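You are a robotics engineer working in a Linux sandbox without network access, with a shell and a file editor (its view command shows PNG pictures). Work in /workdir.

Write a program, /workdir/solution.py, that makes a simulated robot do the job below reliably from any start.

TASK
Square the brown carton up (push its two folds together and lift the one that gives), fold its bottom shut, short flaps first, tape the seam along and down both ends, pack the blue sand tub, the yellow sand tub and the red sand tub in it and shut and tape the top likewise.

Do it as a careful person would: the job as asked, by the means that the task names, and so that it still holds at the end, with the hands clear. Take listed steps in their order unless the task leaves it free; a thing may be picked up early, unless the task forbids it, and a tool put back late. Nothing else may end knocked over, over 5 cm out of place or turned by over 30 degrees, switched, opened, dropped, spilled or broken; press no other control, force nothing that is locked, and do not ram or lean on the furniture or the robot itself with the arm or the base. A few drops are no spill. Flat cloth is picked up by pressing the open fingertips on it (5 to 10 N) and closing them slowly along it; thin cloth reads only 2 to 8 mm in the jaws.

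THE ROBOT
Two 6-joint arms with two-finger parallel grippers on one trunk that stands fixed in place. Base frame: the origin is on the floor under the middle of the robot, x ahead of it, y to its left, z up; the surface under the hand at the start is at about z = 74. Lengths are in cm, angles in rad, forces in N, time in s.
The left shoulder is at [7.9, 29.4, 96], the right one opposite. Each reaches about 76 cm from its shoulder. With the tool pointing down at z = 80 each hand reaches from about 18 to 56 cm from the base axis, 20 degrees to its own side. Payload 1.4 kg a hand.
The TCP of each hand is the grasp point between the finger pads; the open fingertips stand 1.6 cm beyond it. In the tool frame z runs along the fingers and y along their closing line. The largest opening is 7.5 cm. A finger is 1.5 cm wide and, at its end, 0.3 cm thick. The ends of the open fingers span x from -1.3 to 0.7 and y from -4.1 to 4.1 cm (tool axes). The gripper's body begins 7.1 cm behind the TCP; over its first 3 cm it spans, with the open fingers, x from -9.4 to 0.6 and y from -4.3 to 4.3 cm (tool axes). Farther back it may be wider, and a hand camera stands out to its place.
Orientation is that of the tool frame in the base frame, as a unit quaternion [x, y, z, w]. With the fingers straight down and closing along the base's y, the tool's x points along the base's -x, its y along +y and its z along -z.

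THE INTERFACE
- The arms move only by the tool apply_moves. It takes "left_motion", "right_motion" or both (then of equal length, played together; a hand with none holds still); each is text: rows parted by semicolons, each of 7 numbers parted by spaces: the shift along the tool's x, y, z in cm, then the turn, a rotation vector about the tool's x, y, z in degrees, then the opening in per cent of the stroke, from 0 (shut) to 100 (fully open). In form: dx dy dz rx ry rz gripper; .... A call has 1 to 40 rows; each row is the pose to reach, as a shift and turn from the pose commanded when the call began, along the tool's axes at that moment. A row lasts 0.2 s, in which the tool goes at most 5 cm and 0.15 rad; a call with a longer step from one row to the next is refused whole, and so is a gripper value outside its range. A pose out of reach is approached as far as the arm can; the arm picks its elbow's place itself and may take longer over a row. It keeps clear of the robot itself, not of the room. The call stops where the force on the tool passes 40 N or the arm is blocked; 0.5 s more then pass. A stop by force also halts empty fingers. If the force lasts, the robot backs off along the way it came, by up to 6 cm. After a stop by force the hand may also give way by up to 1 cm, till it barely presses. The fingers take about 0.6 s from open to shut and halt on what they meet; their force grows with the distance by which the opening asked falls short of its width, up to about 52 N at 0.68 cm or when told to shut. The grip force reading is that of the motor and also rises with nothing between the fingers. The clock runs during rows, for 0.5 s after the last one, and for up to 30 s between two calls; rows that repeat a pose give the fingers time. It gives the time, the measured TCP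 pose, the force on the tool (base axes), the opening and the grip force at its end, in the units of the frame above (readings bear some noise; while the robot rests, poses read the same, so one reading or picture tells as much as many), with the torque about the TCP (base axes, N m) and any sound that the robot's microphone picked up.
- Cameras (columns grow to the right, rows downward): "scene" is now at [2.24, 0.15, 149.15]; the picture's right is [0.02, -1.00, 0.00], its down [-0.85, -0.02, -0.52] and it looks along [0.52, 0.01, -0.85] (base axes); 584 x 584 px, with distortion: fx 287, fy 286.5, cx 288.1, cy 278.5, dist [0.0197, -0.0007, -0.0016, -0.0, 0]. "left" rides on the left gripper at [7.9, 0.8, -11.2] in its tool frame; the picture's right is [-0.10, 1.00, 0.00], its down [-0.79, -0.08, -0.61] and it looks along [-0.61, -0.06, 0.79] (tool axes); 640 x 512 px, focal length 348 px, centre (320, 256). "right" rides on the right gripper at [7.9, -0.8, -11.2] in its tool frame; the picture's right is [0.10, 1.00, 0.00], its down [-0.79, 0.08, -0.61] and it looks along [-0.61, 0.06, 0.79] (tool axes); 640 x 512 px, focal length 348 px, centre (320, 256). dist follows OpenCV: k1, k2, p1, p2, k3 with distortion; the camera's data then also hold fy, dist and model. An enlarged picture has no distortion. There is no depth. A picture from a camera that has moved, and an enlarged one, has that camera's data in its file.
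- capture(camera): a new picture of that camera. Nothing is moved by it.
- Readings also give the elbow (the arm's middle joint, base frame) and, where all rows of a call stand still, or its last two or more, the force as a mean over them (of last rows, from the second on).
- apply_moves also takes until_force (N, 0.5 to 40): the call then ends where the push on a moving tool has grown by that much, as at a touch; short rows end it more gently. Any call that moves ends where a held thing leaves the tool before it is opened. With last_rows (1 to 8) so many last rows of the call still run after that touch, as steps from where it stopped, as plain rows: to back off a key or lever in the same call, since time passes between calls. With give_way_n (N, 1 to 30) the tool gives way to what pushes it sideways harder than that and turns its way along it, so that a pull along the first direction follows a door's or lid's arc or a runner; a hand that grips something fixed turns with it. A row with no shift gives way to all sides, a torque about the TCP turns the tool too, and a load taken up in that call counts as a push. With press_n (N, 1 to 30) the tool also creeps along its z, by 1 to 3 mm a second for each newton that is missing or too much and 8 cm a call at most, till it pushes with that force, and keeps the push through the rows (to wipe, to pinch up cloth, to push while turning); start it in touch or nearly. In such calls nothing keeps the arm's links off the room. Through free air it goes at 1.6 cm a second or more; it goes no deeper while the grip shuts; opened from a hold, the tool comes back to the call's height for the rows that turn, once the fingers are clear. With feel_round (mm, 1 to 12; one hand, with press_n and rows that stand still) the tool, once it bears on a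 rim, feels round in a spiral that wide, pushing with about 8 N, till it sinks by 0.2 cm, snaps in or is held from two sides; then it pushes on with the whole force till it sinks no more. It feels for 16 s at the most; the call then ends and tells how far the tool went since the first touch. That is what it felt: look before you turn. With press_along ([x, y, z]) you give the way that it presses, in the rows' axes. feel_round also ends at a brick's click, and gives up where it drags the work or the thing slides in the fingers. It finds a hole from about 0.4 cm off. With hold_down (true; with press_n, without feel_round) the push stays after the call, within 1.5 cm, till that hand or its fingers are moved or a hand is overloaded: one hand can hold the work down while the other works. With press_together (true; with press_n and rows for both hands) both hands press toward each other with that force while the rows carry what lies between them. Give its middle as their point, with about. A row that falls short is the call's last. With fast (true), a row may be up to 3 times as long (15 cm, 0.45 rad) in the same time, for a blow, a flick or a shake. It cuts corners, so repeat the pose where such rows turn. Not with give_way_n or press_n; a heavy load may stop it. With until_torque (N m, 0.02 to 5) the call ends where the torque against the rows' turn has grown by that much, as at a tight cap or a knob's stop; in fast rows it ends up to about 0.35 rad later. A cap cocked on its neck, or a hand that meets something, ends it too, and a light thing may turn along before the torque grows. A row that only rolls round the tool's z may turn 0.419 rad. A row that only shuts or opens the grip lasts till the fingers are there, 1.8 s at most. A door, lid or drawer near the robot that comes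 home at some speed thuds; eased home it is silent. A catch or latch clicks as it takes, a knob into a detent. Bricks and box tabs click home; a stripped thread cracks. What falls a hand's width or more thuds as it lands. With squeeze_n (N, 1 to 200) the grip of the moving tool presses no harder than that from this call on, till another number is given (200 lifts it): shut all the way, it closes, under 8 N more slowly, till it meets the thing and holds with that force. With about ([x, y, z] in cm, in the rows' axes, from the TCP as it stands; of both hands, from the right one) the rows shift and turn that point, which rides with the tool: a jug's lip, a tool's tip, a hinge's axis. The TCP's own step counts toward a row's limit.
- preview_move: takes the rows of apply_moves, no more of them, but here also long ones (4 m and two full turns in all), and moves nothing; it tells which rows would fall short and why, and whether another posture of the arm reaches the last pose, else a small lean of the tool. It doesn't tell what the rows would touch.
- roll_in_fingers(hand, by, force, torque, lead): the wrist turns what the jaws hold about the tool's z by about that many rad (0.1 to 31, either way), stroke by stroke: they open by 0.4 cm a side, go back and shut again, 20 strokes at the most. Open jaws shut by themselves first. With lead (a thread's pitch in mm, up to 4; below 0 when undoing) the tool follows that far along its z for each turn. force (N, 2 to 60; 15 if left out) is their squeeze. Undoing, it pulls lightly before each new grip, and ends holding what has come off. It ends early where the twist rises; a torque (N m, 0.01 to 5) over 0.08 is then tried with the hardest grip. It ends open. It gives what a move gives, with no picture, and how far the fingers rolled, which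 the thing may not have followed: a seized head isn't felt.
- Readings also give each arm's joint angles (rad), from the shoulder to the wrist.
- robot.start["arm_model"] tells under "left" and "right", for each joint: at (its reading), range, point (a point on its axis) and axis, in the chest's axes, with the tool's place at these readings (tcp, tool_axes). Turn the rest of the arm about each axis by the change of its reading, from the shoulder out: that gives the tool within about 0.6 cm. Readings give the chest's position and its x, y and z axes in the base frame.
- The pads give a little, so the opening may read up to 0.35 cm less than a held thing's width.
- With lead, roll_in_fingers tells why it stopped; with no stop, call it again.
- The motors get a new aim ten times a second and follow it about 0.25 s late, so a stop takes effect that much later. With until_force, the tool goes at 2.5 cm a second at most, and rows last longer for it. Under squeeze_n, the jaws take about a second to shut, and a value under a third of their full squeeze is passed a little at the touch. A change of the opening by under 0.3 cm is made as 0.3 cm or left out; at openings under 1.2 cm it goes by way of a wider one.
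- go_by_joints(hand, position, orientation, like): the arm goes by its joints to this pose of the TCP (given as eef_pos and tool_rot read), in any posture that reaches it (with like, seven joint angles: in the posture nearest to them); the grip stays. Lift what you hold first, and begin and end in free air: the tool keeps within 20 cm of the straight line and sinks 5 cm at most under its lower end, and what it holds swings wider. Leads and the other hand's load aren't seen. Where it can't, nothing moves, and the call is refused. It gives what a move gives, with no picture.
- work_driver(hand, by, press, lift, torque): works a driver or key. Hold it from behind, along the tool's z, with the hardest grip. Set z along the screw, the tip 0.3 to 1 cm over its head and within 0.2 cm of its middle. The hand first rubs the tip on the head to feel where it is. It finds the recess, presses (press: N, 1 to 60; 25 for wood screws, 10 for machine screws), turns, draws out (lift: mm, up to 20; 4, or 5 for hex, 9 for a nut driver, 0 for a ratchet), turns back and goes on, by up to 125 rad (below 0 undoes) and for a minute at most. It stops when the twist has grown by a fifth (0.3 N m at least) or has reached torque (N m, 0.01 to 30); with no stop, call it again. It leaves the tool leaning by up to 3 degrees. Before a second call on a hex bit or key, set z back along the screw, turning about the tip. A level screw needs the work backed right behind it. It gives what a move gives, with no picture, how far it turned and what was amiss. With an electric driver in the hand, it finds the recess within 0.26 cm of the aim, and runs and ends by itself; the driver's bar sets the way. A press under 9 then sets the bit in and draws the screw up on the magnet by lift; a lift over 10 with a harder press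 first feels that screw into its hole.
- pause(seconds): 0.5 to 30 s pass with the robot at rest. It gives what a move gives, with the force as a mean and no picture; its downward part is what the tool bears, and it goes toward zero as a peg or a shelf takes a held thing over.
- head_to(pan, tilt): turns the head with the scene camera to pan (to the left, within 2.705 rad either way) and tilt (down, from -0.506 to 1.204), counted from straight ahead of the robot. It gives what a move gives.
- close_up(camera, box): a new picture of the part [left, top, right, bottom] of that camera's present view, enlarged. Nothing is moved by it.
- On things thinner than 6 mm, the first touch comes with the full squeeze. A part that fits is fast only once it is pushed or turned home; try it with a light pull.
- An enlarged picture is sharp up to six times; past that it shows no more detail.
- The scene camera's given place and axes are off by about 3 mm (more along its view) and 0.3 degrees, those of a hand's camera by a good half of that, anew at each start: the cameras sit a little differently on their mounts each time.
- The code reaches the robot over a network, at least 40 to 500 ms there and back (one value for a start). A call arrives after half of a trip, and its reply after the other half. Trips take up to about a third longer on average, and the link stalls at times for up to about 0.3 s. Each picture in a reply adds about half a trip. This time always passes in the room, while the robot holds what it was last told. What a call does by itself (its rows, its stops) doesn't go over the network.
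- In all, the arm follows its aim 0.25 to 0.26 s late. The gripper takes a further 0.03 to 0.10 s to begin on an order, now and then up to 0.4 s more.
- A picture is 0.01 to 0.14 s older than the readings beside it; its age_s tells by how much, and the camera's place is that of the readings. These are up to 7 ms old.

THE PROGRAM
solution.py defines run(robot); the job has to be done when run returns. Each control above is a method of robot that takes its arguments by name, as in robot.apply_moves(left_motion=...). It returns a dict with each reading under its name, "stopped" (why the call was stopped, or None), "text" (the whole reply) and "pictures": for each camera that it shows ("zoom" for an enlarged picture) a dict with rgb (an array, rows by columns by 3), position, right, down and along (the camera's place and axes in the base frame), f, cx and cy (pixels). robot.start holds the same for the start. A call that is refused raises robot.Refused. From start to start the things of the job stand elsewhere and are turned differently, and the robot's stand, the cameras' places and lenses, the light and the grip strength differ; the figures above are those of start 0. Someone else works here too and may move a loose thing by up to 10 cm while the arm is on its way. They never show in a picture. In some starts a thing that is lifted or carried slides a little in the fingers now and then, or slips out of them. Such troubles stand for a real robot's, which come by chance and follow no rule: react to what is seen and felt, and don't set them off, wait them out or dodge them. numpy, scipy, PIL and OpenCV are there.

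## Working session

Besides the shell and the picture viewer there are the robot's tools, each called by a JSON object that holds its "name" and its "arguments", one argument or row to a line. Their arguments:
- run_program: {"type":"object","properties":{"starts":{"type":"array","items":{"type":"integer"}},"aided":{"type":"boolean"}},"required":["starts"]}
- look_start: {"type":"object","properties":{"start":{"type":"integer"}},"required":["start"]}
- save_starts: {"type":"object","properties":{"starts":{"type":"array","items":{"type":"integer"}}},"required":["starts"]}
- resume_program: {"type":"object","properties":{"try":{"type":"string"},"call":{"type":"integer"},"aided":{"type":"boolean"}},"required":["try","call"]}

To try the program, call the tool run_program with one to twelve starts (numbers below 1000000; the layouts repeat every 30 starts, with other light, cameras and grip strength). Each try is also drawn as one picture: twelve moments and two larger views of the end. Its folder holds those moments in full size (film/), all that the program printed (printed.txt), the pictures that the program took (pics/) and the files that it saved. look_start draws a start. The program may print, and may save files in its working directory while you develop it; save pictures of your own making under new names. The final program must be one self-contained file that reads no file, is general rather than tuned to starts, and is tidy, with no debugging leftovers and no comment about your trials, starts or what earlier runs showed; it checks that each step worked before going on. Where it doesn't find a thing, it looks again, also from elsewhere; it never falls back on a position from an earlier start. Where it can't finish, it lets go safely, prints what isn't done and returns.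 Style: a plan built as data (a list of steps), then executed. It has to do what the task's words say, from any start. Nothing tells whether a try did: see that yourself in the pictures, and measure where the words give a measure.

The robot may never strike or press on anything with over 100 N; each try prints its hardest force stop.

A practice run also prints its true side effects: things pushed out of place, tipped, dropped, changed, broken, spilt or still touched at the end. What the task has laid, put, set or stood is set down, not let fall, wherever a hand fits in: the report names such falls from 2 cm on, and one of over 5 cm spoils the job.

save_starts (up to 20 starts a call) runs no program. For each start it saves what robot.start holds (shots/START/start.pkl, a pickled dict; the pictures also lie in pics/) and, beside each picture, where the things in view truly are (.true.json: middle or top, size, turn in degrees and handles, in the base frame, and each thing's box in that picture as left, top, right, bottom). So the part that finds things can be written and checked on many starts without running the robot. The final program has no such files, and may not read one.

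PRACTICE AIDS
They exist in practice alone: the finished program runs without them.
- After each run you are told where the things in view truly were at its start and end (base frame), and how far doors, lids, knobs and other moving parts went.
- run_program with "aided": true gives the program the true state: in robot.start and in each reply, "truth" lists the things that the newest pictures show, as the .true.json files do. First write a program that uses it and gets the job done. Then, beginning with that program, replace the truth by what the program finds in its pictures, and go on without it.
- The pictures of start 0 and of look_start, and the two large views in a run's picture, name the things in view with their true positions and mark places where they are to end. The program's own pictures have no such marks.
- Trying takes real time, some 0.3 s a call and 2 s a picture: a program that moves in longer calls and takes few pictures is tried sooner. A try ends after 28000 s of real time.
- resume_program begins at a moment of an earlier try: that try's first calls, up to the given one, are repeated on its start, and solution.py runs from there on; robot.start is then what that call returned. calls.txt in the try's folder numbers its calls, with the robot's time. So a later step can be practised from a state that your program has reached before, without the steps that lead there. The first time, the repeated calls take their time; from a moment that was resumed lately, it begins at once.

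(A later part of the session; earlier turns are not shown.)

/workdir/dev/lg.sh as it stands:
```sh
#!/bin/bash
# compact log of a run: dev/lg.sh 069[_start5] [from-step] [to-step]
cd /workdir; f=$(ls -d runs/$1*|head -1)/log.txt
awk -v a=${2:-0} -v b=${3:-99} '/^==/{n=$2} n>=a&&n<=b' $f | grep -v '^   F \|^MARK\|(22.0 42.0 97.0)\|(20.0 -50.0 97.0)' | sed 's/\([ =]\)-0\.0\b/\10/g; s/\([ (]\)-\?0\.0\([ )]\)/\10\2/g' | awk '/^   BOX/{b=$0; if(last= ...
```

{"name": "run_program", "arguments": {
  "starts": [5,2,23,17],
  "aided": true
}}

```text
start 5: the program ran to its end; ended at 929 s after 457 calls; force stops 0; side effects: none; picture: runs/078_start5/film.png
truly, at the start (base frame, cm): brown carton middle [42.8, -6.4, 74.2], turned -90.0 degrees; blue sand tub middle [47.8, 23.9, 76.5], turned -122.0 degrees; brown carton inside top [38.3, -6.4, 81.8], turned -90.0 degrees; yellow sand tub middle [48.4, 14.1, 76.5], turned -85.0 degrees; red sand tub middle [56.2, 20.2, 76.5], turned -116.0 degrees; brown carton left bottom flap middle [34.3, -2.9, 74.8], turned to 0.0 degrees (shut 90.0, open 0.0); brown carton front bottom flap middle [33.9, -6.4, 74.2], turned to 0.0 degrees (shut 90.0, open 0.0); brown carton back bottom flap middle [34.0, -21.4, 75.1], turned to 0.0 degrees (shut 90.0, open 0.0); brown carton left wall middle [42.8, -2.9, 74.8], turned to 2.0 degrees (shut 90.0, open 0.0); brown carton back wall middle [42.9, -21.4, 75.1], turned to 178.0 degrees (shut 90.0, open 0.0); brown carton left top flap middle [51.3, -2.8, 74.8], turned to 0.0 degrees (shut 90.0, open 0.0); brown carton front top flap middle [51.7, -6.3, 74.2], turned to 0.0 degrees (shut 90.0, open 0.0); order tray middle [50.6, 18.4, 74.6], turned -104.0 degrees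; brown carton back top flap middle [51.7, -21.3, 75.1], turned to 0.0 degrees (shut 90.0, open 0.0); folded yellow t-shirt middle [46.8, 45.8, 77.1], turned -89.0 degrees; folded yellow t-shirt middle [47.9, 45.1, 75.0], turned -91.0 degrees
truly, at the end (base frame, cm): brown carton middle [55.7, -10.6, 79.2], turned -85.0 degrees; blue sand tub middle [48.4, -11.2, 76.5], turned -38.0 degrees; yellow sand tub middle [46.6, -5.4, 76.8], turned -20.0 degrees; red sand tub middle [56.2, 20.2, 76.5], turned -116.0 degrees; folded yellow t-shirt middle [46.8, 45.8, 77.1], turned -89.0 degrees; folded yellow t-shirt middle [47.9, 45.1, 75.0], turned -91.0 degrees; tea towel middle [47.7, -63.9, 76.1], its own corners [[36.5, -64.5, 74.1], [45.6, -68.7, 74.1], [60.5, -66.2, 74.1], [46.2, -66.6, 79.9]], 20% lying open; red tape gun middle [52.0, -39.6, 76.9], turned 64.0 degrees; brown carton right top flap middle [49.0, -22.8, 87.7], turned to -0.2 degrees (shut 90.0, open 0.0); order tray middle [50.6, 18.4, 74.6], turned -104.0 degrees; brown carton back top flap middle [39.7, -12.6, 88.1], turned to -10.6 degrees (shut 90.0, open 0.0); brown carton right wall middle [49.0, -22.7, 79.2], turned to 87.4 degrees (shut 90.0, open 0.0)
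truly, parts that move: brown carton left bottom flap turns from 90 (shut) to 0 (open) degrees: 0 at the start, 0 to 145.6 on the way, 89.8 at the end; brown carton front bottom flap turns from 90 (shut) to 0 (open) degrees: 0 at the start, -34.6 to 90.3 on the way, 90.1 at the end; brown carton back bottom flap turns from 90 (shut) to 0 (open) degrees: 0 at the start, -19.1 to 90.3 on the way, 90 at the end; brown carton left wall turns from 90 (shut) to 0 (open) degrees: 2 at the start, 2 to 135 on the way, 87.4 at the end; brown carton back wall turns from 90 (shut) to 0 (open) degrees: 178 at the start, 45 to 178 on the way, 92.6 at the end; brown carton left top flap turns from 90 (shut) to 0 (open) degrees: 0 at the start, 0 to 0 on the way, 0 at the end; brown carton front top flap turns from 90 (shut) to 0 (open) degrees: 0 at the start, -21.6 to 25.2 on the way, -6.4 at the end; brown carton back top flap turns from 90 (shut) to 0 (open) degrees: 0 at the start, -33.9 to 5.3 on the way, -10.6 at the end
Trouble with "pack the yellow tub": the right hand cannot take the yellow tub.
Trouble with "pack the yellow tub": the right hand cannot take the yellow tub.
Trouble with "pack the yellow tub": the right hand cannot take the yellow tub.
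Not done: pack the yellow tub; pack the red tub; fold the short top flaps; fold the near top flap; fold the far top flap; lay the gun ready for the top; turn the carton for taping its top; tape the top; put the gun back.

start 2: the program ran to its end; ended at 1251 s after 611 calls; force stops 0; side effects: none; picture: runs/078_start2/film.png
truly, at the start (base frame, cm): blue sand tub middle [49.7, 15.9, 76.5], turned -125.0 degrees; brown carton inside top [47.1, -18.6, 81.8], turned -82.0 degrees; yellow sand tub middle [49.7, 6.1, 76.5], turned -88.0 degrees; red sand tub middle [57.8, 11.7, 76.5], turned -119.0 degrees; brown carton front bottom flap middle [42.7, -19.2, 74.2], turned to 0.0 degrees (shut 90.0, open 0.0); brown carton left bottom flap middle [42.6, -15.7, 74.8], turned to 0.0 degrees (shut 90.0, open 0.0); brown carton back bottom flap middle [44.7, -34.1, 75.1], turned to 0.0 degrees (shut 90.0, open 0.0); brown carton left wall middle [51.0, -14.6, 74.8], turned to 2.0 degrees (shut 90.0, open 0.0); brown carton back wall middle [53.5, -32.9, 75.1], turned to 178.0 degrees (shut 90.0, open 0.0); brown carton left top flap middle [59.4, -13.4, 74.8], turned to 0.0 degrees (shut 90.0, open 0.0); brown carton front top flap middle [60.3, -16.8, 74.2], turned to 0.0 degrees (shut 90.0, open 0.0); folded yellow t-shirt middle [56.8, 35.8, 77.1], turned -89.0 degrees; brown carton back top flap middle [62.3, -31.7, 75.1], turned to 0.0 degrees (shut 90.0, open 0.0); folded yellow t-shirt middle [57.9, 35.1, 75.0], turned -91.0 degrees; order tray middle [52.2, 10.2, 74.6], turned -107.0 degrees
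truly, at the end (base frame, cm): brown carton middle [56.4, -17.3, 79.2], turned -51.0 degrees; red sand tub middle [53.9, -27.9, 76.8], turned -152.0 degrees; brown carton back wall middle [44.6, -27.2, 79.2], turned to 91.2 degrees (shut 90.0, open 0.0); brown carton back top flap middle [47.6, -24.8, 84.3], turned to 90.2 degrees (shut 90.0, open 0.0); folded yellow t-shirt middle [56.8, 35.8, 77.1], turned -89.0 degrees; folded yellow t-shirt middle [57.9, 35.1, 75.0], turned -91.0 degrees; brown carton right top flap middle [55.1, -28.0, 83.9], turned to 89.9 degrees (shut 90.0, open 0.0); brown carton back bottom flap middle [47.6, -24.8, 74.2], turned to 90.0 degrees (shut 90.0, open 0.0); brown carton left top flap middle [45.9, -16.5, 83.9], turned to 89.9 degrees (shut 90.0, open 0.0)
truly, parts that move: brown carton front bottom flap turns from 90 (shut) to 0 (open) degrees: 0 at the start, -34.7 to 90.3 on the way, 89.9 at the end; brown carton left bottom flap turns from 90 (shut) to 0 (open) degrees: 0 at the start, 0 to 144.8 on the way, 89.7 at the end; brown carton back bottom flap turns from 90 (shut) to 0 (open) degrees: 0 at the start, -20.2 to 90.3 on the way, 90 at the end; brown carton left wall turns from 90 (shut) to 0 (open) degrees: 2 at the start, 2 to 135 on the way, 88.8 at the end; brown carton back wall turns from 90 (shut) to 0 (open) degrees: 178 at the start, 45 to 178 on the way, 91.2 at the end; brown carton left top flap turns from 90 (shut) to 0 (open) degrees: 0 at the start, 0 to 127.1 on the way, 89.9 at the end; brown carton front top flap turns from 90 (shut) to 0 (open) degrees: 0 at the start, -23.3 to 90.3 on the way, 90.3 at the end; brown carton back top flap turns from 90 (shut) to 0 (open) degrees: 0 at the start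, -34.1 to 90.3 on the way, 90.2 at the end
The carton is packed and taped.

start 23: the program ran to its end; ended at 1272 s after 619 calls; force stops 0; side effects: none; picture: runs/078_start23/film.png
truly, at the start (base frame, cm): brown carton middle [41.4, -25.7, 74.2], turned -85.0 degrees; blue sand tub middle [49.1, 4.8, 76.5], turned -113.0 degrees; brown carton inside top [36.9, -26.0, 81.8], turned -85.0 degrees; yellow sand tub middle [51.3, -4.8, 76.5], turned -75.0 degrees; red sand tub middle [58.0, 2.5, 76.5], turned -106.0 degrees; brown carton left bottom flap middle [32.6, -22.9, 74.8], turned to 0.0 degrees (shut 90.0, open 0.0); brown carton front bottom flap middle [32.5, -26.4, 74.2], turned to 0.0 degrees (shut 90.0, open 0.0); brown carton left wall middle [41.0, -22.2, 74.8], turned to 2.0 degrees (shut 90.0, open 0.0); brown carton left top flap middle [49.5, -21.4, 74.8], turned to 0.0 degrees (shut 90.0, open 0.0); brown carton front top flap middle [50.2, -24.9, 74.2], turned to 0.0 degrees (shut 90.0, open 0.0); folded yellow t-shirt middle [46.8, 25.8, 77.1], turned -89.0 degrees; brown carton back bottom flap middle [33.8, -41.4, 75.1], turned to 0.0 degrees (shut 90.0, open 0.0); brown carton back wall middle [42.7, -40.6, 75.1], turned to 178.0 degrees (shut 90.0, open 0.0); folded yellow t-shirt middle [47.9, 25.1, 75.0], turned -91.0 degrees; brown carton back top flap middle [51.5, -39.8, 75.1], turned to 0.0 degrees (shut 90.0, open 0.0); order tray middle [52.8, -0.2, 74.6], turned -94.0 degrees
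truly, at the end (base frame, cm): brown carton middle [54.0, -20.5, 79.2], turned -51.0 degrees; blue sand tub middle [48.5, -24.7, 76.4], turned -135.0 degrees; yellow sand tub middle [43.8, -21.3, 76.8], turned 33.0 degrees; red sand tub middle [51.6, -31.0, 76.8], turned -176.0 degrees; brown carton back wall middle [42.3, -30.4, 79.2], turned to 91.1 degrees (shut 90.0, open 0.0); folded yellow t-shirt middle [46.8, 25.8, 77.1], turned -89.0 degrees; brown carton back top flap middle [45.3, -28.0, 84.3], turned to 90.2 degrees (shut 90.0, open 0.0); folded yellow t-shirt middle [47.9, 25.1, 75.0], turned -91.0 degrees; brown carton right top flap middle [52.8, -31.2, 83.9], turned to 89.9 degrees (shut 90.0, open 0.0); brown carton left top flap middle [43.6, -19.7, 83.9], turned to 89.9 degrees (shut 90.0, open 0.0); brown carton back bottom flap middle [45.3, -28.0, 74.2], turned to 90.0 degrees (shut 90.0, open 0.0); brown carton right wall middle [55.2, -34.1, 79.2], turned to 88.9 degrees (shut 90.0, open 0.0); red tape gun middle [50.7, -67.1, 76.9], turned -7.0 degrees; brown carton front top flap middle [51.1, -22.9, 84.3], turned to 90.2 degrees (shut 90.0, open 0.0); brown carton left wall middle [41.1, -16.8, 79.2], turned to 88.9 degrees (shut 90.0, open 0.0); brown carton left bottom flap middle [43.6, -19.7, 74.5], turned to 89.7 degrees (shut 90.0, open 0.0)
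truly, parts that move: brown carton left bottom flap turns from 90 (shut) to 0 (open) degrees: 0 at the start, 0 to 145.4 on the way, 89.7 at the end; brown carton front bottom flap turns from 90 (shut) to 0 (open) degrees: 0 at the start, -34.5 to 90.3 on the way, 90 at the end; brown carton left wall turns from 90 (shut) to 0 (open) degrees: 2 at the start, 2 to 135 on the way, 88.9 at the end; brown carton left top flap turns from 90 (shut) to 0 (open) degrees: 0 at the start, 0 to 125.6 on the way, 89.9 at the end; brown carton front top flap turns from 90 (shut) to 0 (open) degrees: 0 at the start, -23.1 to 90.3 on the way, 90.2 at the end; brown carton back bottom flap turns from 90 (shut) to 0 (open) degrees: 0 at the start, -19.8 to 90.3 on the way, 90 at the end; brown carton back wall turns from 90 (shut) to 0 (open) degrees: 178 at the start, 45 to 178 on the way, 91.1 at the end; brown carton back top flap turns from 90 (shut) to 0 (open) degrees: 0 at the start, -34.1 to 90.3 on the way, 90.2 at the end
Trouble with "pack the yellow tub": a move was stopped: out of reach.
The carton is packed and taped.

start 17: the program ran to its end; ended at 644 s after 263 calls; force stops 0; side effects: none; picture: runs/078_start17/film.png
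truly, at the start (base frame, cm): blue sand tub middle [49.8, 7.0, 76.5], turned -88.0 degrees; brown carton inside top [49.9, -22.3, 81.8], turned -105.0 degrees; yellow sand tub middle [55.7, -0.9, 76.5], turned -51.0 degrees; red sand tub middle [58.8, 8.5, 76.5], turned -81.0 degrees; brown carton left bottom flap middle [47.0, -17.9, 74.8], turned to 0.0 degrees (shut 90.0, open 0.0); brown carton front bottom flap middle [45.7, -21.2, 74.2], turned to 0.0 degrees (shut 90.0, open 0.0); brown carton back bottom flap middle [41.7, -35.6, 75.1], turned to 0.0 degrees (shut 90.0, open 0.0); brown carton left wall middle [55.2, -20.1, 74.8], turned to 2.0 degrees (shut 90.0, open 0.0); brown carton back wall middle [50.3, -38.0, 75.1], turned to 178.0 degrees (shut 90.0, open 0.0); folded yellow t-shirt middle [56.8, 30.8, 77.1], turned -89.0 degrees; folded yellow t-shirt middle [57.9, 30.1, 75.0], turned -91.0 degrees; order tray middle [55.2, 4.0, 74.6], turned -69.0 degrees; brown carton left top flap middle [63.3, -22.3, 74.8], turned to 0.0 degrees (shut 90.0, open 0.0); brown carton front top flap middle [62.8, -25.8, 74.2], turned to 0.0 degrees (shut 90.0, open 0.0)
truly, at the end (base frame, cm): brown carton middle [54.9, -23.5, 74.2], turned -101.0 degrees; blue sand tub middle [49.8, 7.0, 76.5], turned -88.0 degrees; brown carton inside top [50.5, -22.6, 81.8], turned -101.0 degrees; yellow sand tub middle [55.7, -0.9, 76.5], turned -51.0 degrees; red sand tub middle [58.8, 8.5, 76.5], turned -81.0 degrees; brown carton right bottom flap middle [43.0, -40.0, 74.4], turned to 0.1 degrees (shut 90.0, open 0.0); brown carton back bottom flap middle [43.3, -36.5, 75.1], turned to 0.0 degrees (shut 90.0, open 0.0); brown carton back wall middle [52.0, -38.2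, 75.1], turned to 178.0 degrees (shut 90.0, open 0.0); folded yellow t-shirt middle [56.8, 30.8, 77.1], turned -89.0 degrees; folded yellow t-shirt middle [57.9, 30.1, 75.0], turned -91.0 degrees; brown carton front bottom flap middle [46.1, -21.8, 74.2], turned to 0.1 degrees (shut 90.0, open 0.0)
truly, parts that move: brown carton left bottom flap turns from 90 (shut) to 0 (open) degrees: 0 at the start, 0 to 0 on the way, 0 at the end; brown carton front bottom flap turns from 90 (shut) to 0 (open) degrees: 0 at the start, 0 to 0.1 on the way, 0.1 at the end; brown carton back bottom flap turns from 90 (shut) to 0 (open) degrees: 0 at the start, 0 to 0 on the way, 0 at the end; brown carton left wall turns from 90 (shut) to 0 (open) degrees: 2 at the start, 2 to 2 on the way, 2 at the end; brown carton back wall turns from 90 (shut) to 0 (open) degrees: 178 at the start, 178 to 178 on the way, 178 at the end; brown carton left top flap turns from 90 (shut) to 0 (open) degrees: 0 at the start, 0 to 0 on the way, 0 at the end; brown carton front top flap turns from 90 (shut) to 0 (open) degrees: 0 at the start, 0 to 0 on the way, 0 at the end; brown carton right bottom flap turns from 90 (shut) to 0 (open) degrees: -0 at the start, -0 to 0.1 on the way, 0.1 at the end
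Trouble with "find the things": nothing of the colour sought is in view.
Trouble with "calibrate the left arm": a move was stopped: stopped in row 2 (left hand): the arm was blocked (hand on something outside); the commanded pose is now the measured one.
Trouble with "calibrate the left arm": a move was stopped: stopped in row 3 (left hand): the arm was blocked (hand on something outside); the commanded pose is now the measured one.
Trouble with "calibrate the left arm": a move was stopped: out of reach.
Trouble with "slide the flat carton into reach": a move was stopped: stopped in row 2 (left hand): the arm was blocked; the commanded pose is now the measured one.
Trouble with "slide the flat carton into reach": a move was stopped: stopped in row 3 (left hand): the arm was blocked; the commanded pose is now the measured one.
Trouble with "slide the flat carton into reach": a move was stopped: stopped in row 3 (left hand): the arm was blocked; the commanded pose is now the measured one.
Trouble with "slide the flat carton into reach": a move was stopped: stopped in row 2 (left hand): the arm was blocked; the commanded pose is now the measured one.
Not done: slide the flat carton into reach; square the carton; stand the carton bottom up; spread the long bottom flaps; fold the short bottom flaps; fold the near bottom flap; fold the far bottom flap; lay the gun ready for the bottom; turn the carton for taping its bottom; tape the bottom; turn the carton back; lay the carton down; stand the carton upright; spread the long top flaps; pack the blue tub; pack the yellow tub; pack the red tub; fold the short top flaps; fold the near top flap; fold the far top flap; lay the gun ready for the top; turn the carton for taping its top; tape the top; put the gun back.
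```

```bash
cd /workdir; W=260 dev/lg.sh 078_start17 0 3 | head -120
```

```text
== 0 find the things
   SEEN order tray (55.2 4.1) 
   SEARCH (-0.35, 0.95) nothing of the colour sought is in view
   SEARCH (-0.65, 0.85) nothing of the colour sought is in view
   SEARCH (0.0, 0.85) nothing of the colour sought is in view
TROUBLE nothing of the colour sought is in view [('survey', 1171), ('see_gun', 1094), ('search', 989), ('search', 985), ('find', 1091), ('table_patch', 997), ('largest_patch', 752)]
   BENT
   ANG Bbf=0 Bw=178 fbf=0 ftf=0 lbf=0 ltf=0 lw=2 rbf=-0 [54.2, -23.5, 74.2] -105.0 0
FAILED 0 find the things
== 0 find the things
   SEEN order tray (55.2 4.1) 
   GUN 74.4 -52.0 yaw 6.0 misfit 0.04
   SEEN red tape gun (70.7 -53.3) 
   SEEN blue sand tub (50.0 7.2) err (0.2 0.2)
   SEEN yellow sand tub (55.8 -0.7) err (0.1 0.2)
   SEEN red sand tub (58.8 8.8) err (0 0.3)
   BOX flat (54.4 -23.5 74.8 2.6 0 0.0 0 0.0) misfit 0.02 err (0.2 0 0) yaw 0 skew 2
   ANG Bbf=0 Bw=178 fbf=0 ftf=0 lbf=0 ltf=0 lw=2 rbf=-0 [54.2, -23.5, 74.2] -105.0 0
SPOTS 40.2 -91.5 (57.2 -20.7 74.0) (50.7 -20.8 74.0) (51.2 -23.2 74.0)
== 1 calibrate the left arm
t41 l (39.0 -24.0 97.0) e(-0.3 0 -0.1) w7.5 
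t47 l (40.0 -25.0 100.0) e(-0.1 0 -0.4) w7.5 
t53 l (37.0 -19.0 100.0) e(-0.2 0 -0.3) w7.5 
t58 l (38.0 -21.0 99.0) e(0.1 0.1 -0.3) w7.5 
t63 l (52.0 -23.0 91.0) e(-0.3 -0.1 0) w7.5 
t67 l (54.0 -23.0 90.0) e(-0.1 0 0.5) w7.5 
t74 l (49.0 -8.0 99.0) e(0.1 0 -0.1) w7.5 
t81 l (51.0 -19.0 87.0) e(0 0 0.2) w7.5 
   CAL left [-0.6  0.9 -0.5 -6.2  2.2  0.3] [-3.36 -0.44  0.15 -0.1  -0.01  0.09] 0.0:0.04 1.0:0.01 2.0:0.20 2.1:0.15 3.0:0.03 3.1:0.15 4.0:0.09 4.1:0.15 4.2:0.16 5.0:0.25 5.1:0.19 5.2:0.08 6.0:0.03 7.0:0.15 []
   BOX flat (54.3 -23.5 74.8 3.0 0 0.0 0 0.0) misfit 0.02 err (0.1 0 0.1) yaw 0 skew 2
   ANG Bbf=0 Btf=0 Bw=178 fbf=0 ftf=0 lbf=0 ltf=0 lw=2 rbf=-0 [54.2, -23.5, 74.2] -105.0 0
t100 l (54.2 -16.2 78.9) e(-0.1 0 0.2) w0.0 
   CONFIRM (0.1 -0.1 0.1 -0.5) misfit 0.03 gain 0.00
t106 l (54.2 -16.2 75.9) e(-0.4 0.2 -0.6) F(0 0.0 -7.0)lag(-3.4 3.2 -6.7) w0.0 stopped in row 16 (left hand): the arm was blocked (hand on something outside); the commanded pose is now the measured one
t108 l (54.2 -16.2 75.9) e(-0.4 0.2 -0.6) F(0 0.0 -7.0)lag(-3.4 3.2 -6.7) w0.0 stopped in row 2 (left hand): the arm was blocked (hand on something outside); the commanded pose is now the measured one
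t110 l (54.2 -16.2 75.9) e(-0.5 0 -0.5) F(0 0.0 -7.0)lag(-3.3 3.3 -6.7) w0.0 stopped in row 2 (left hand): the arm was blocked (hand on something outside); the commanded pose is now the measured one
TROUBLE a move was stopped: stopped in row 2 (left hand): the arm was blocked (hand on something outside); the commanded pose is now the measured one [('calibrate', 1221), ('feel', 357), ('move', 340), ('play', 418), ('play', 418), ('play', 417)]
   BENT 0
   ANG Bbf=0 Btf=0 Bw=178 fbf=0 ftf=0 lbf=0 ltf=0 lw=2 rbf=-0 [54.2, -23.5, 74.2] -105.0 0
t112 l (53.7 -16.2 77.8) e(-0.3 0.3 -0.9) w0.0 
t113 l (52.8 -15.2 79.9) e(-0.3 0.3 -1.0) w0.0 
FAILED 1 calibrate the left arm
== 1 calibrate the left arm
t128 l (39.0 -24.0 97.0) e(0 -0.3 -0.6) w7.5 
t134 l (40.0 -25.0 100.0) e(-0.1 -0.3 -1.4) w7.5 
t141 l (37.0 -19.0 100.0) e(-0.1 -0.4 -1.3) w7.5 
t146 l (38.0 -21.0 99.0) e(0 0 -1.7) w7.5 
t152 l (52.0 -23.0 91.0) e(-0.3 0.1 -2.0) w7.5 
t156 l (54.0 -23.0 90.0) e(0.1 0 0.9) w7.5 
t163 l (49.0 -8.0 99.0) e(0.1 -0.2 -0.5) w7.5 
t171 l (51.0 -19.0 87.0) e(-0.2 0.4 -1.2) w7.5 
   CAL left [-1.   0.6 -2.5 -4.2  2.1 -0.2] [-4.35 -0.35 -0.18 -0.15  0.01  0.18] 0.0:0.04 1.0:0.13 2.0:0.18 2.1:0.18 3.1:0.31 4.0:0.20 4.1:0.28 4.2:0.14 5.0:0.17 5.1:0.15 6.0:0.08 7.0:0.17 []
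   BOX flat (54.3 -23.5 74.8 3.0 0 0.0 0 0.0) misfit 0.02 err (0.1 0 0.1) yaw -0.1 skew 2
   ANG Bbf=0 Btf=0 Bw=178 fbf=0 ftf=0 lbf=0 ltf=0 lw=2 rbf=-0 [54.2, -23.5, 74.2] -105.0 0
t191 l (54.2 -16.2 78.9) e(-0.3 0.8 -0.6) w0.0 
   CONFIRM (0 -0.1 0.1 -0.3) misfit 0.03 gain 0.00
t196 l (54.2 -16.2 75.9) e(-0.3 0.7 -0.6) F(0 0.0 -7.0)lag(-3.5 2.7 -6.7) w0.0 
t201 l (54.2 -16.2 75.2) e(0.4 0.1 0.8) F(0 0.0 -7.0)lag(-4.3 3.4 -8.0) w0.0 stopped in row 15 (left hand): the arm was blocked; the commanded pose is now the measured one
t203 l (54.2 -16.2 75.2) e(0.5 0 1.0) F(0 0.0 -7.0)lag(-4.4 3.5 -8.1) w0.0 stopped in row 2 (left hand): the arm was blocked; the commanded pose is now the measured one
t205 l (54.2 -16.2 75.2) e(0.6 0.2 1.0) F(0 0.0 -7.0)lag(-4.5 3.4 -8.2) w0.0 stopped in row 3 (left hand): the arm was blocked (hand on something outside); the commanded pose is now the measured one
TROUBLE a move was stopped: stopped in row 3 (left hand): the arm was blocked (hand on something outside); the commanded pose is now the measured one [('calibrate', 1221), ('feel', 357), ('move', 340), ('play', 418), ('play', 418), ('play', 417)]
   BENT 0 l (51.0 -19.0 87.0) [0.97, 1.38, 0.42, 0.58, 2.55, 1.33]
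   ANG Bbf=0 Btf=0 Bw=178 fbf=0 ftf=0 lbf=0 ltf=0 lw=2 rbf=-0 [54.2, -23.5, 74.2] -105.0 0
t207 l (54.8 -16.0 78.7) e(-0.5 0.4 -1.2) w0.0 
t208 l (53.8 -15.1 80.8) e(-0.4 0.3 -1.1) w0.0 
FAILED 1 calibrate the left arm
== 1 calibrate the left arm
t223 l (39.0 -24.0 97.0) e(0.1 -0.1 -0.9) w7.5 
t229 l (40.0 -25.0 100.0) e(0 -0.3 -1.2) w7.5 
t235 l (37.0 -19.0 100.0) e(0.5 -2.0 -1.6) w7.5  left hand out of reach, approached as far as the arm can: row 13 (row 13: the arm is stretched; short by 0.2 cm and 0.052 rad)
TROUBLE a move was stopped: out of reach [('calibrate', 1209), ('travel', 471), ('move', 340), ('play', 417)]
   BENT 0.1 l (37.0 -19.0 100.0) [0.76, 1.08, 0.42, 1.08, 0.93, 0.87]
   ANG Bbf=0 Btf=0 Bw=178 fbf=0 ftf=0 lbf=0 ltf=0 lw=2 rbf=-0 [54.2, -23.5, 74.2] -105.0 0
FAILED 1 calibrate the left arm
== 1 calibrate the left arm
t251 l (39.0 -24.0 97.0) e(0.1 0.1 0.3) w7.5 
t257 l (40.0 -25.0 100.0) e(0.2 0.1 -1.0) w7.5 
t263 l (37.0 -19.0 100.0) e(0 0.2 -0.3) w7.5 
t269 l (38.0 -21.0 99.0) e(0 0.6 -1.0) w7.5 
t275 l (52.0 -23.0 91.0) e(0 0.3 -0.7) w7.5 
t279 l (54.0 -23.0 90.0) e(0.1 0.4 0.4) w7.5 
t287 l (49.0 -8.0 99.0) e(0.1 0.3 0.1) w7.5 
t294 l (51.0 -19.0 87.0) e(0.2 0.5 0.1) w7.5 
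   CAL left [-1.1  1.5 -4.2 -3.1  1.1 -0.8] [-3.6  -0.54 -1.64 -0.02 -0.12  0.18] 0.0:0.01 1.0:0.17 2.0:0.16 2.1:0.07 2.2:0.04 3.0:0.27 3.1:0.30 4.0:0.97 4.1:0.84 4.2:0.72 5.0:0.15 5.1:0.08 5.2:0.17 6.0:0.18 7.0:0.14 []
   BOX flat (54.3 -23.5 74.8 2.9 0 0.0 0 0.0) misfit 0.02 err (0.1 0 0.1) yaw 0 skew 2
   ANG Bbf=0 Btf=0 Bw=178 fbf=0 ftf=0 lbf=0 ltf=0 lw=2 rbf=-0 [54.2, -23.5, 74.2] -105.0 0
t314 l (54.2 -16.2 78.9) e(0.2 0.5 0.4) w0.0 
   CONFIRM (0 0 0.1 0) misfit 0.03 gain 0.00
t320 l (54.2 -16.2 75.9) e(-0.7 1.4 -2.2) F(0 0.0 -7.0)lag(-3.0 1.9 -5.2) w0.0 
t324 l (54.2 -16.2 73.6) e(0 0.7 -0.1) F(0 0.0 -7.0)lag(-3.9 2.8 -7.1) w0.0 
t326 l (54.2 -15.5 78.9) e(0.2 0.2 0.5) w0.0 
t331 l (54.2 -16.2 78.9) e(0.2 0.6 -0.3) w0.0 
   CONFIRM (-0.1 0 0.0 0.3) misfit 0.03 gain 0.00
t336 l (54.2 -16.2 75.9) e(-0.8 1.3 -1.6) F(0 0.0 -7.0)lag(-2.7 1.9 -4.6) w0.0 
t340 l (54.2 -16.2 74.3) e(0.2 0.7 0) F(0 0.0 -7.0)lag(-3.8 2.6 -6.0) w0.0 
t342 l (54.4 -15.5 78.9) e(0.1 0.6 -0.1) w0.0 
   CAL left [-1.2  2.3 -3.6 -4.4  1.  -0.4] [-4.69  0.02  0.58 -0.07 -0.02  0.45] 0.0:0.18 1.0:0.24 2.0:0.11 2.1:0.13 2.2:0.26 3.1:0.49 4.0:0.67 4.1:0.76 4.2:0.86 5.0:0.36 5.1:0.21 5.2:0.06 6.0:0.11 [np.float64(-0.26), np.float64(0.1)]
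   BENT 1.8 l (52.0 -23.0 91.0) [0.66, 1.45, 0.42, 0.1, 1.0, 1.16]
== 2 calibrate the right arm
t356 r (48.0 -12.0 91.0) e(-0.2 -0.1 -0.1) w7.5 
t362 r (43.0 -11.0 96.0) e(0.2 0 -0.4) w7.5 
t368 r (44.0 -11.0 90.0) e(0.1 -0.1 -0.2) w7.5 
t377 r (44.0 -11.0 97.0) e(-0.1 0.1 -0.3) w7.5 
t384 r (55.0 -14.0 89.0) e(-0.1 0.1 -0.2) w7.5 
t390 r (52.0 -21.0 89.0) e(-0.1 -0.2 -0.5) w7.5 
t396 r (38.0 -13.0 99.0) e(0.1 -0.1 -0.4) w7.5 
t403 r (37.0 -31.0 95.0) e(0.1 0.1 -0.4) w7.5 
   CAL right [-0.8 -0.9  0.7  2.2 -0.7  0.1] [ 1.46 -0.19 -0.97 -0.07 -0.03 -0.03] 0.0:0.05 0.1:0.23 0.2:0.05 1.0:0.13 1.1:0.34 1.2:0.06 2.0:0.03 3.0:0.10 3.1:0.21 3.2:0.06 4.0:0.26 4.1:0.11 4.2:0.02 5.0:0.03 5.1:0.06 5.2:0.10 6.0:0.08 7.0:0.37 []
   BOX flat (54.5 -23.8 73.7 3.0 0 0.0 0 0.0) misfit 0.02 err (0.1 0 0.1) yaw 0.1 skew 2
   ANG Bbf=0 Btf=0 Bw=178 fbf=0 ftf=0 lbf=0 ltf=0 lw=2 rbf=-0 [54.5, -23.9, 74.2] -106.0 0
t418 r (48.7 -36.7 79.3) e(-0.1 0 0) w0.0 
   CONFIRM (0 0.0 0.1 0.1) misfit 0.03 gain 0.00
t424 r (48.7 -36.7 76.2) e(-1.0 0 -1.1) F(0 0.0 -7.0)lag(-3.0 0.6 -2.4) w0.0 
t428 r (48.7 -36.7 75.2) e(0.1 -0.3 -0.1) F(0 0.0 -7.0)lag(-4.0 0.9 -3.3) w0.0 
t430 r (48.8 -37.0 79.2) e(-0.2 -0.1 -0.5) w0.0 
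t433 r (48.7 -36.7 79.3) e(-0.1 0.1 -0.1) w0.0 
   CONFIRM (0.1 0.1 1.2 0.3) misfit 0.03 gain 0.01
t439 r (48.7 -36.7 76.2) e(-1.4 0.2 -1.5) F(0 0.0 -7.0)lag(-1.0 0.2 -0.5) w0.0 
t443 r (48.7 -36.7 74.8) e(-0.8 0.1 -0.1) F(0 0.0 -7.0)lag(-1.6 0.2 -1.9) w0.0 
t445 r (47.9 -36.6 79.2) e(-0.4 0 -0.6) w0.0 
```

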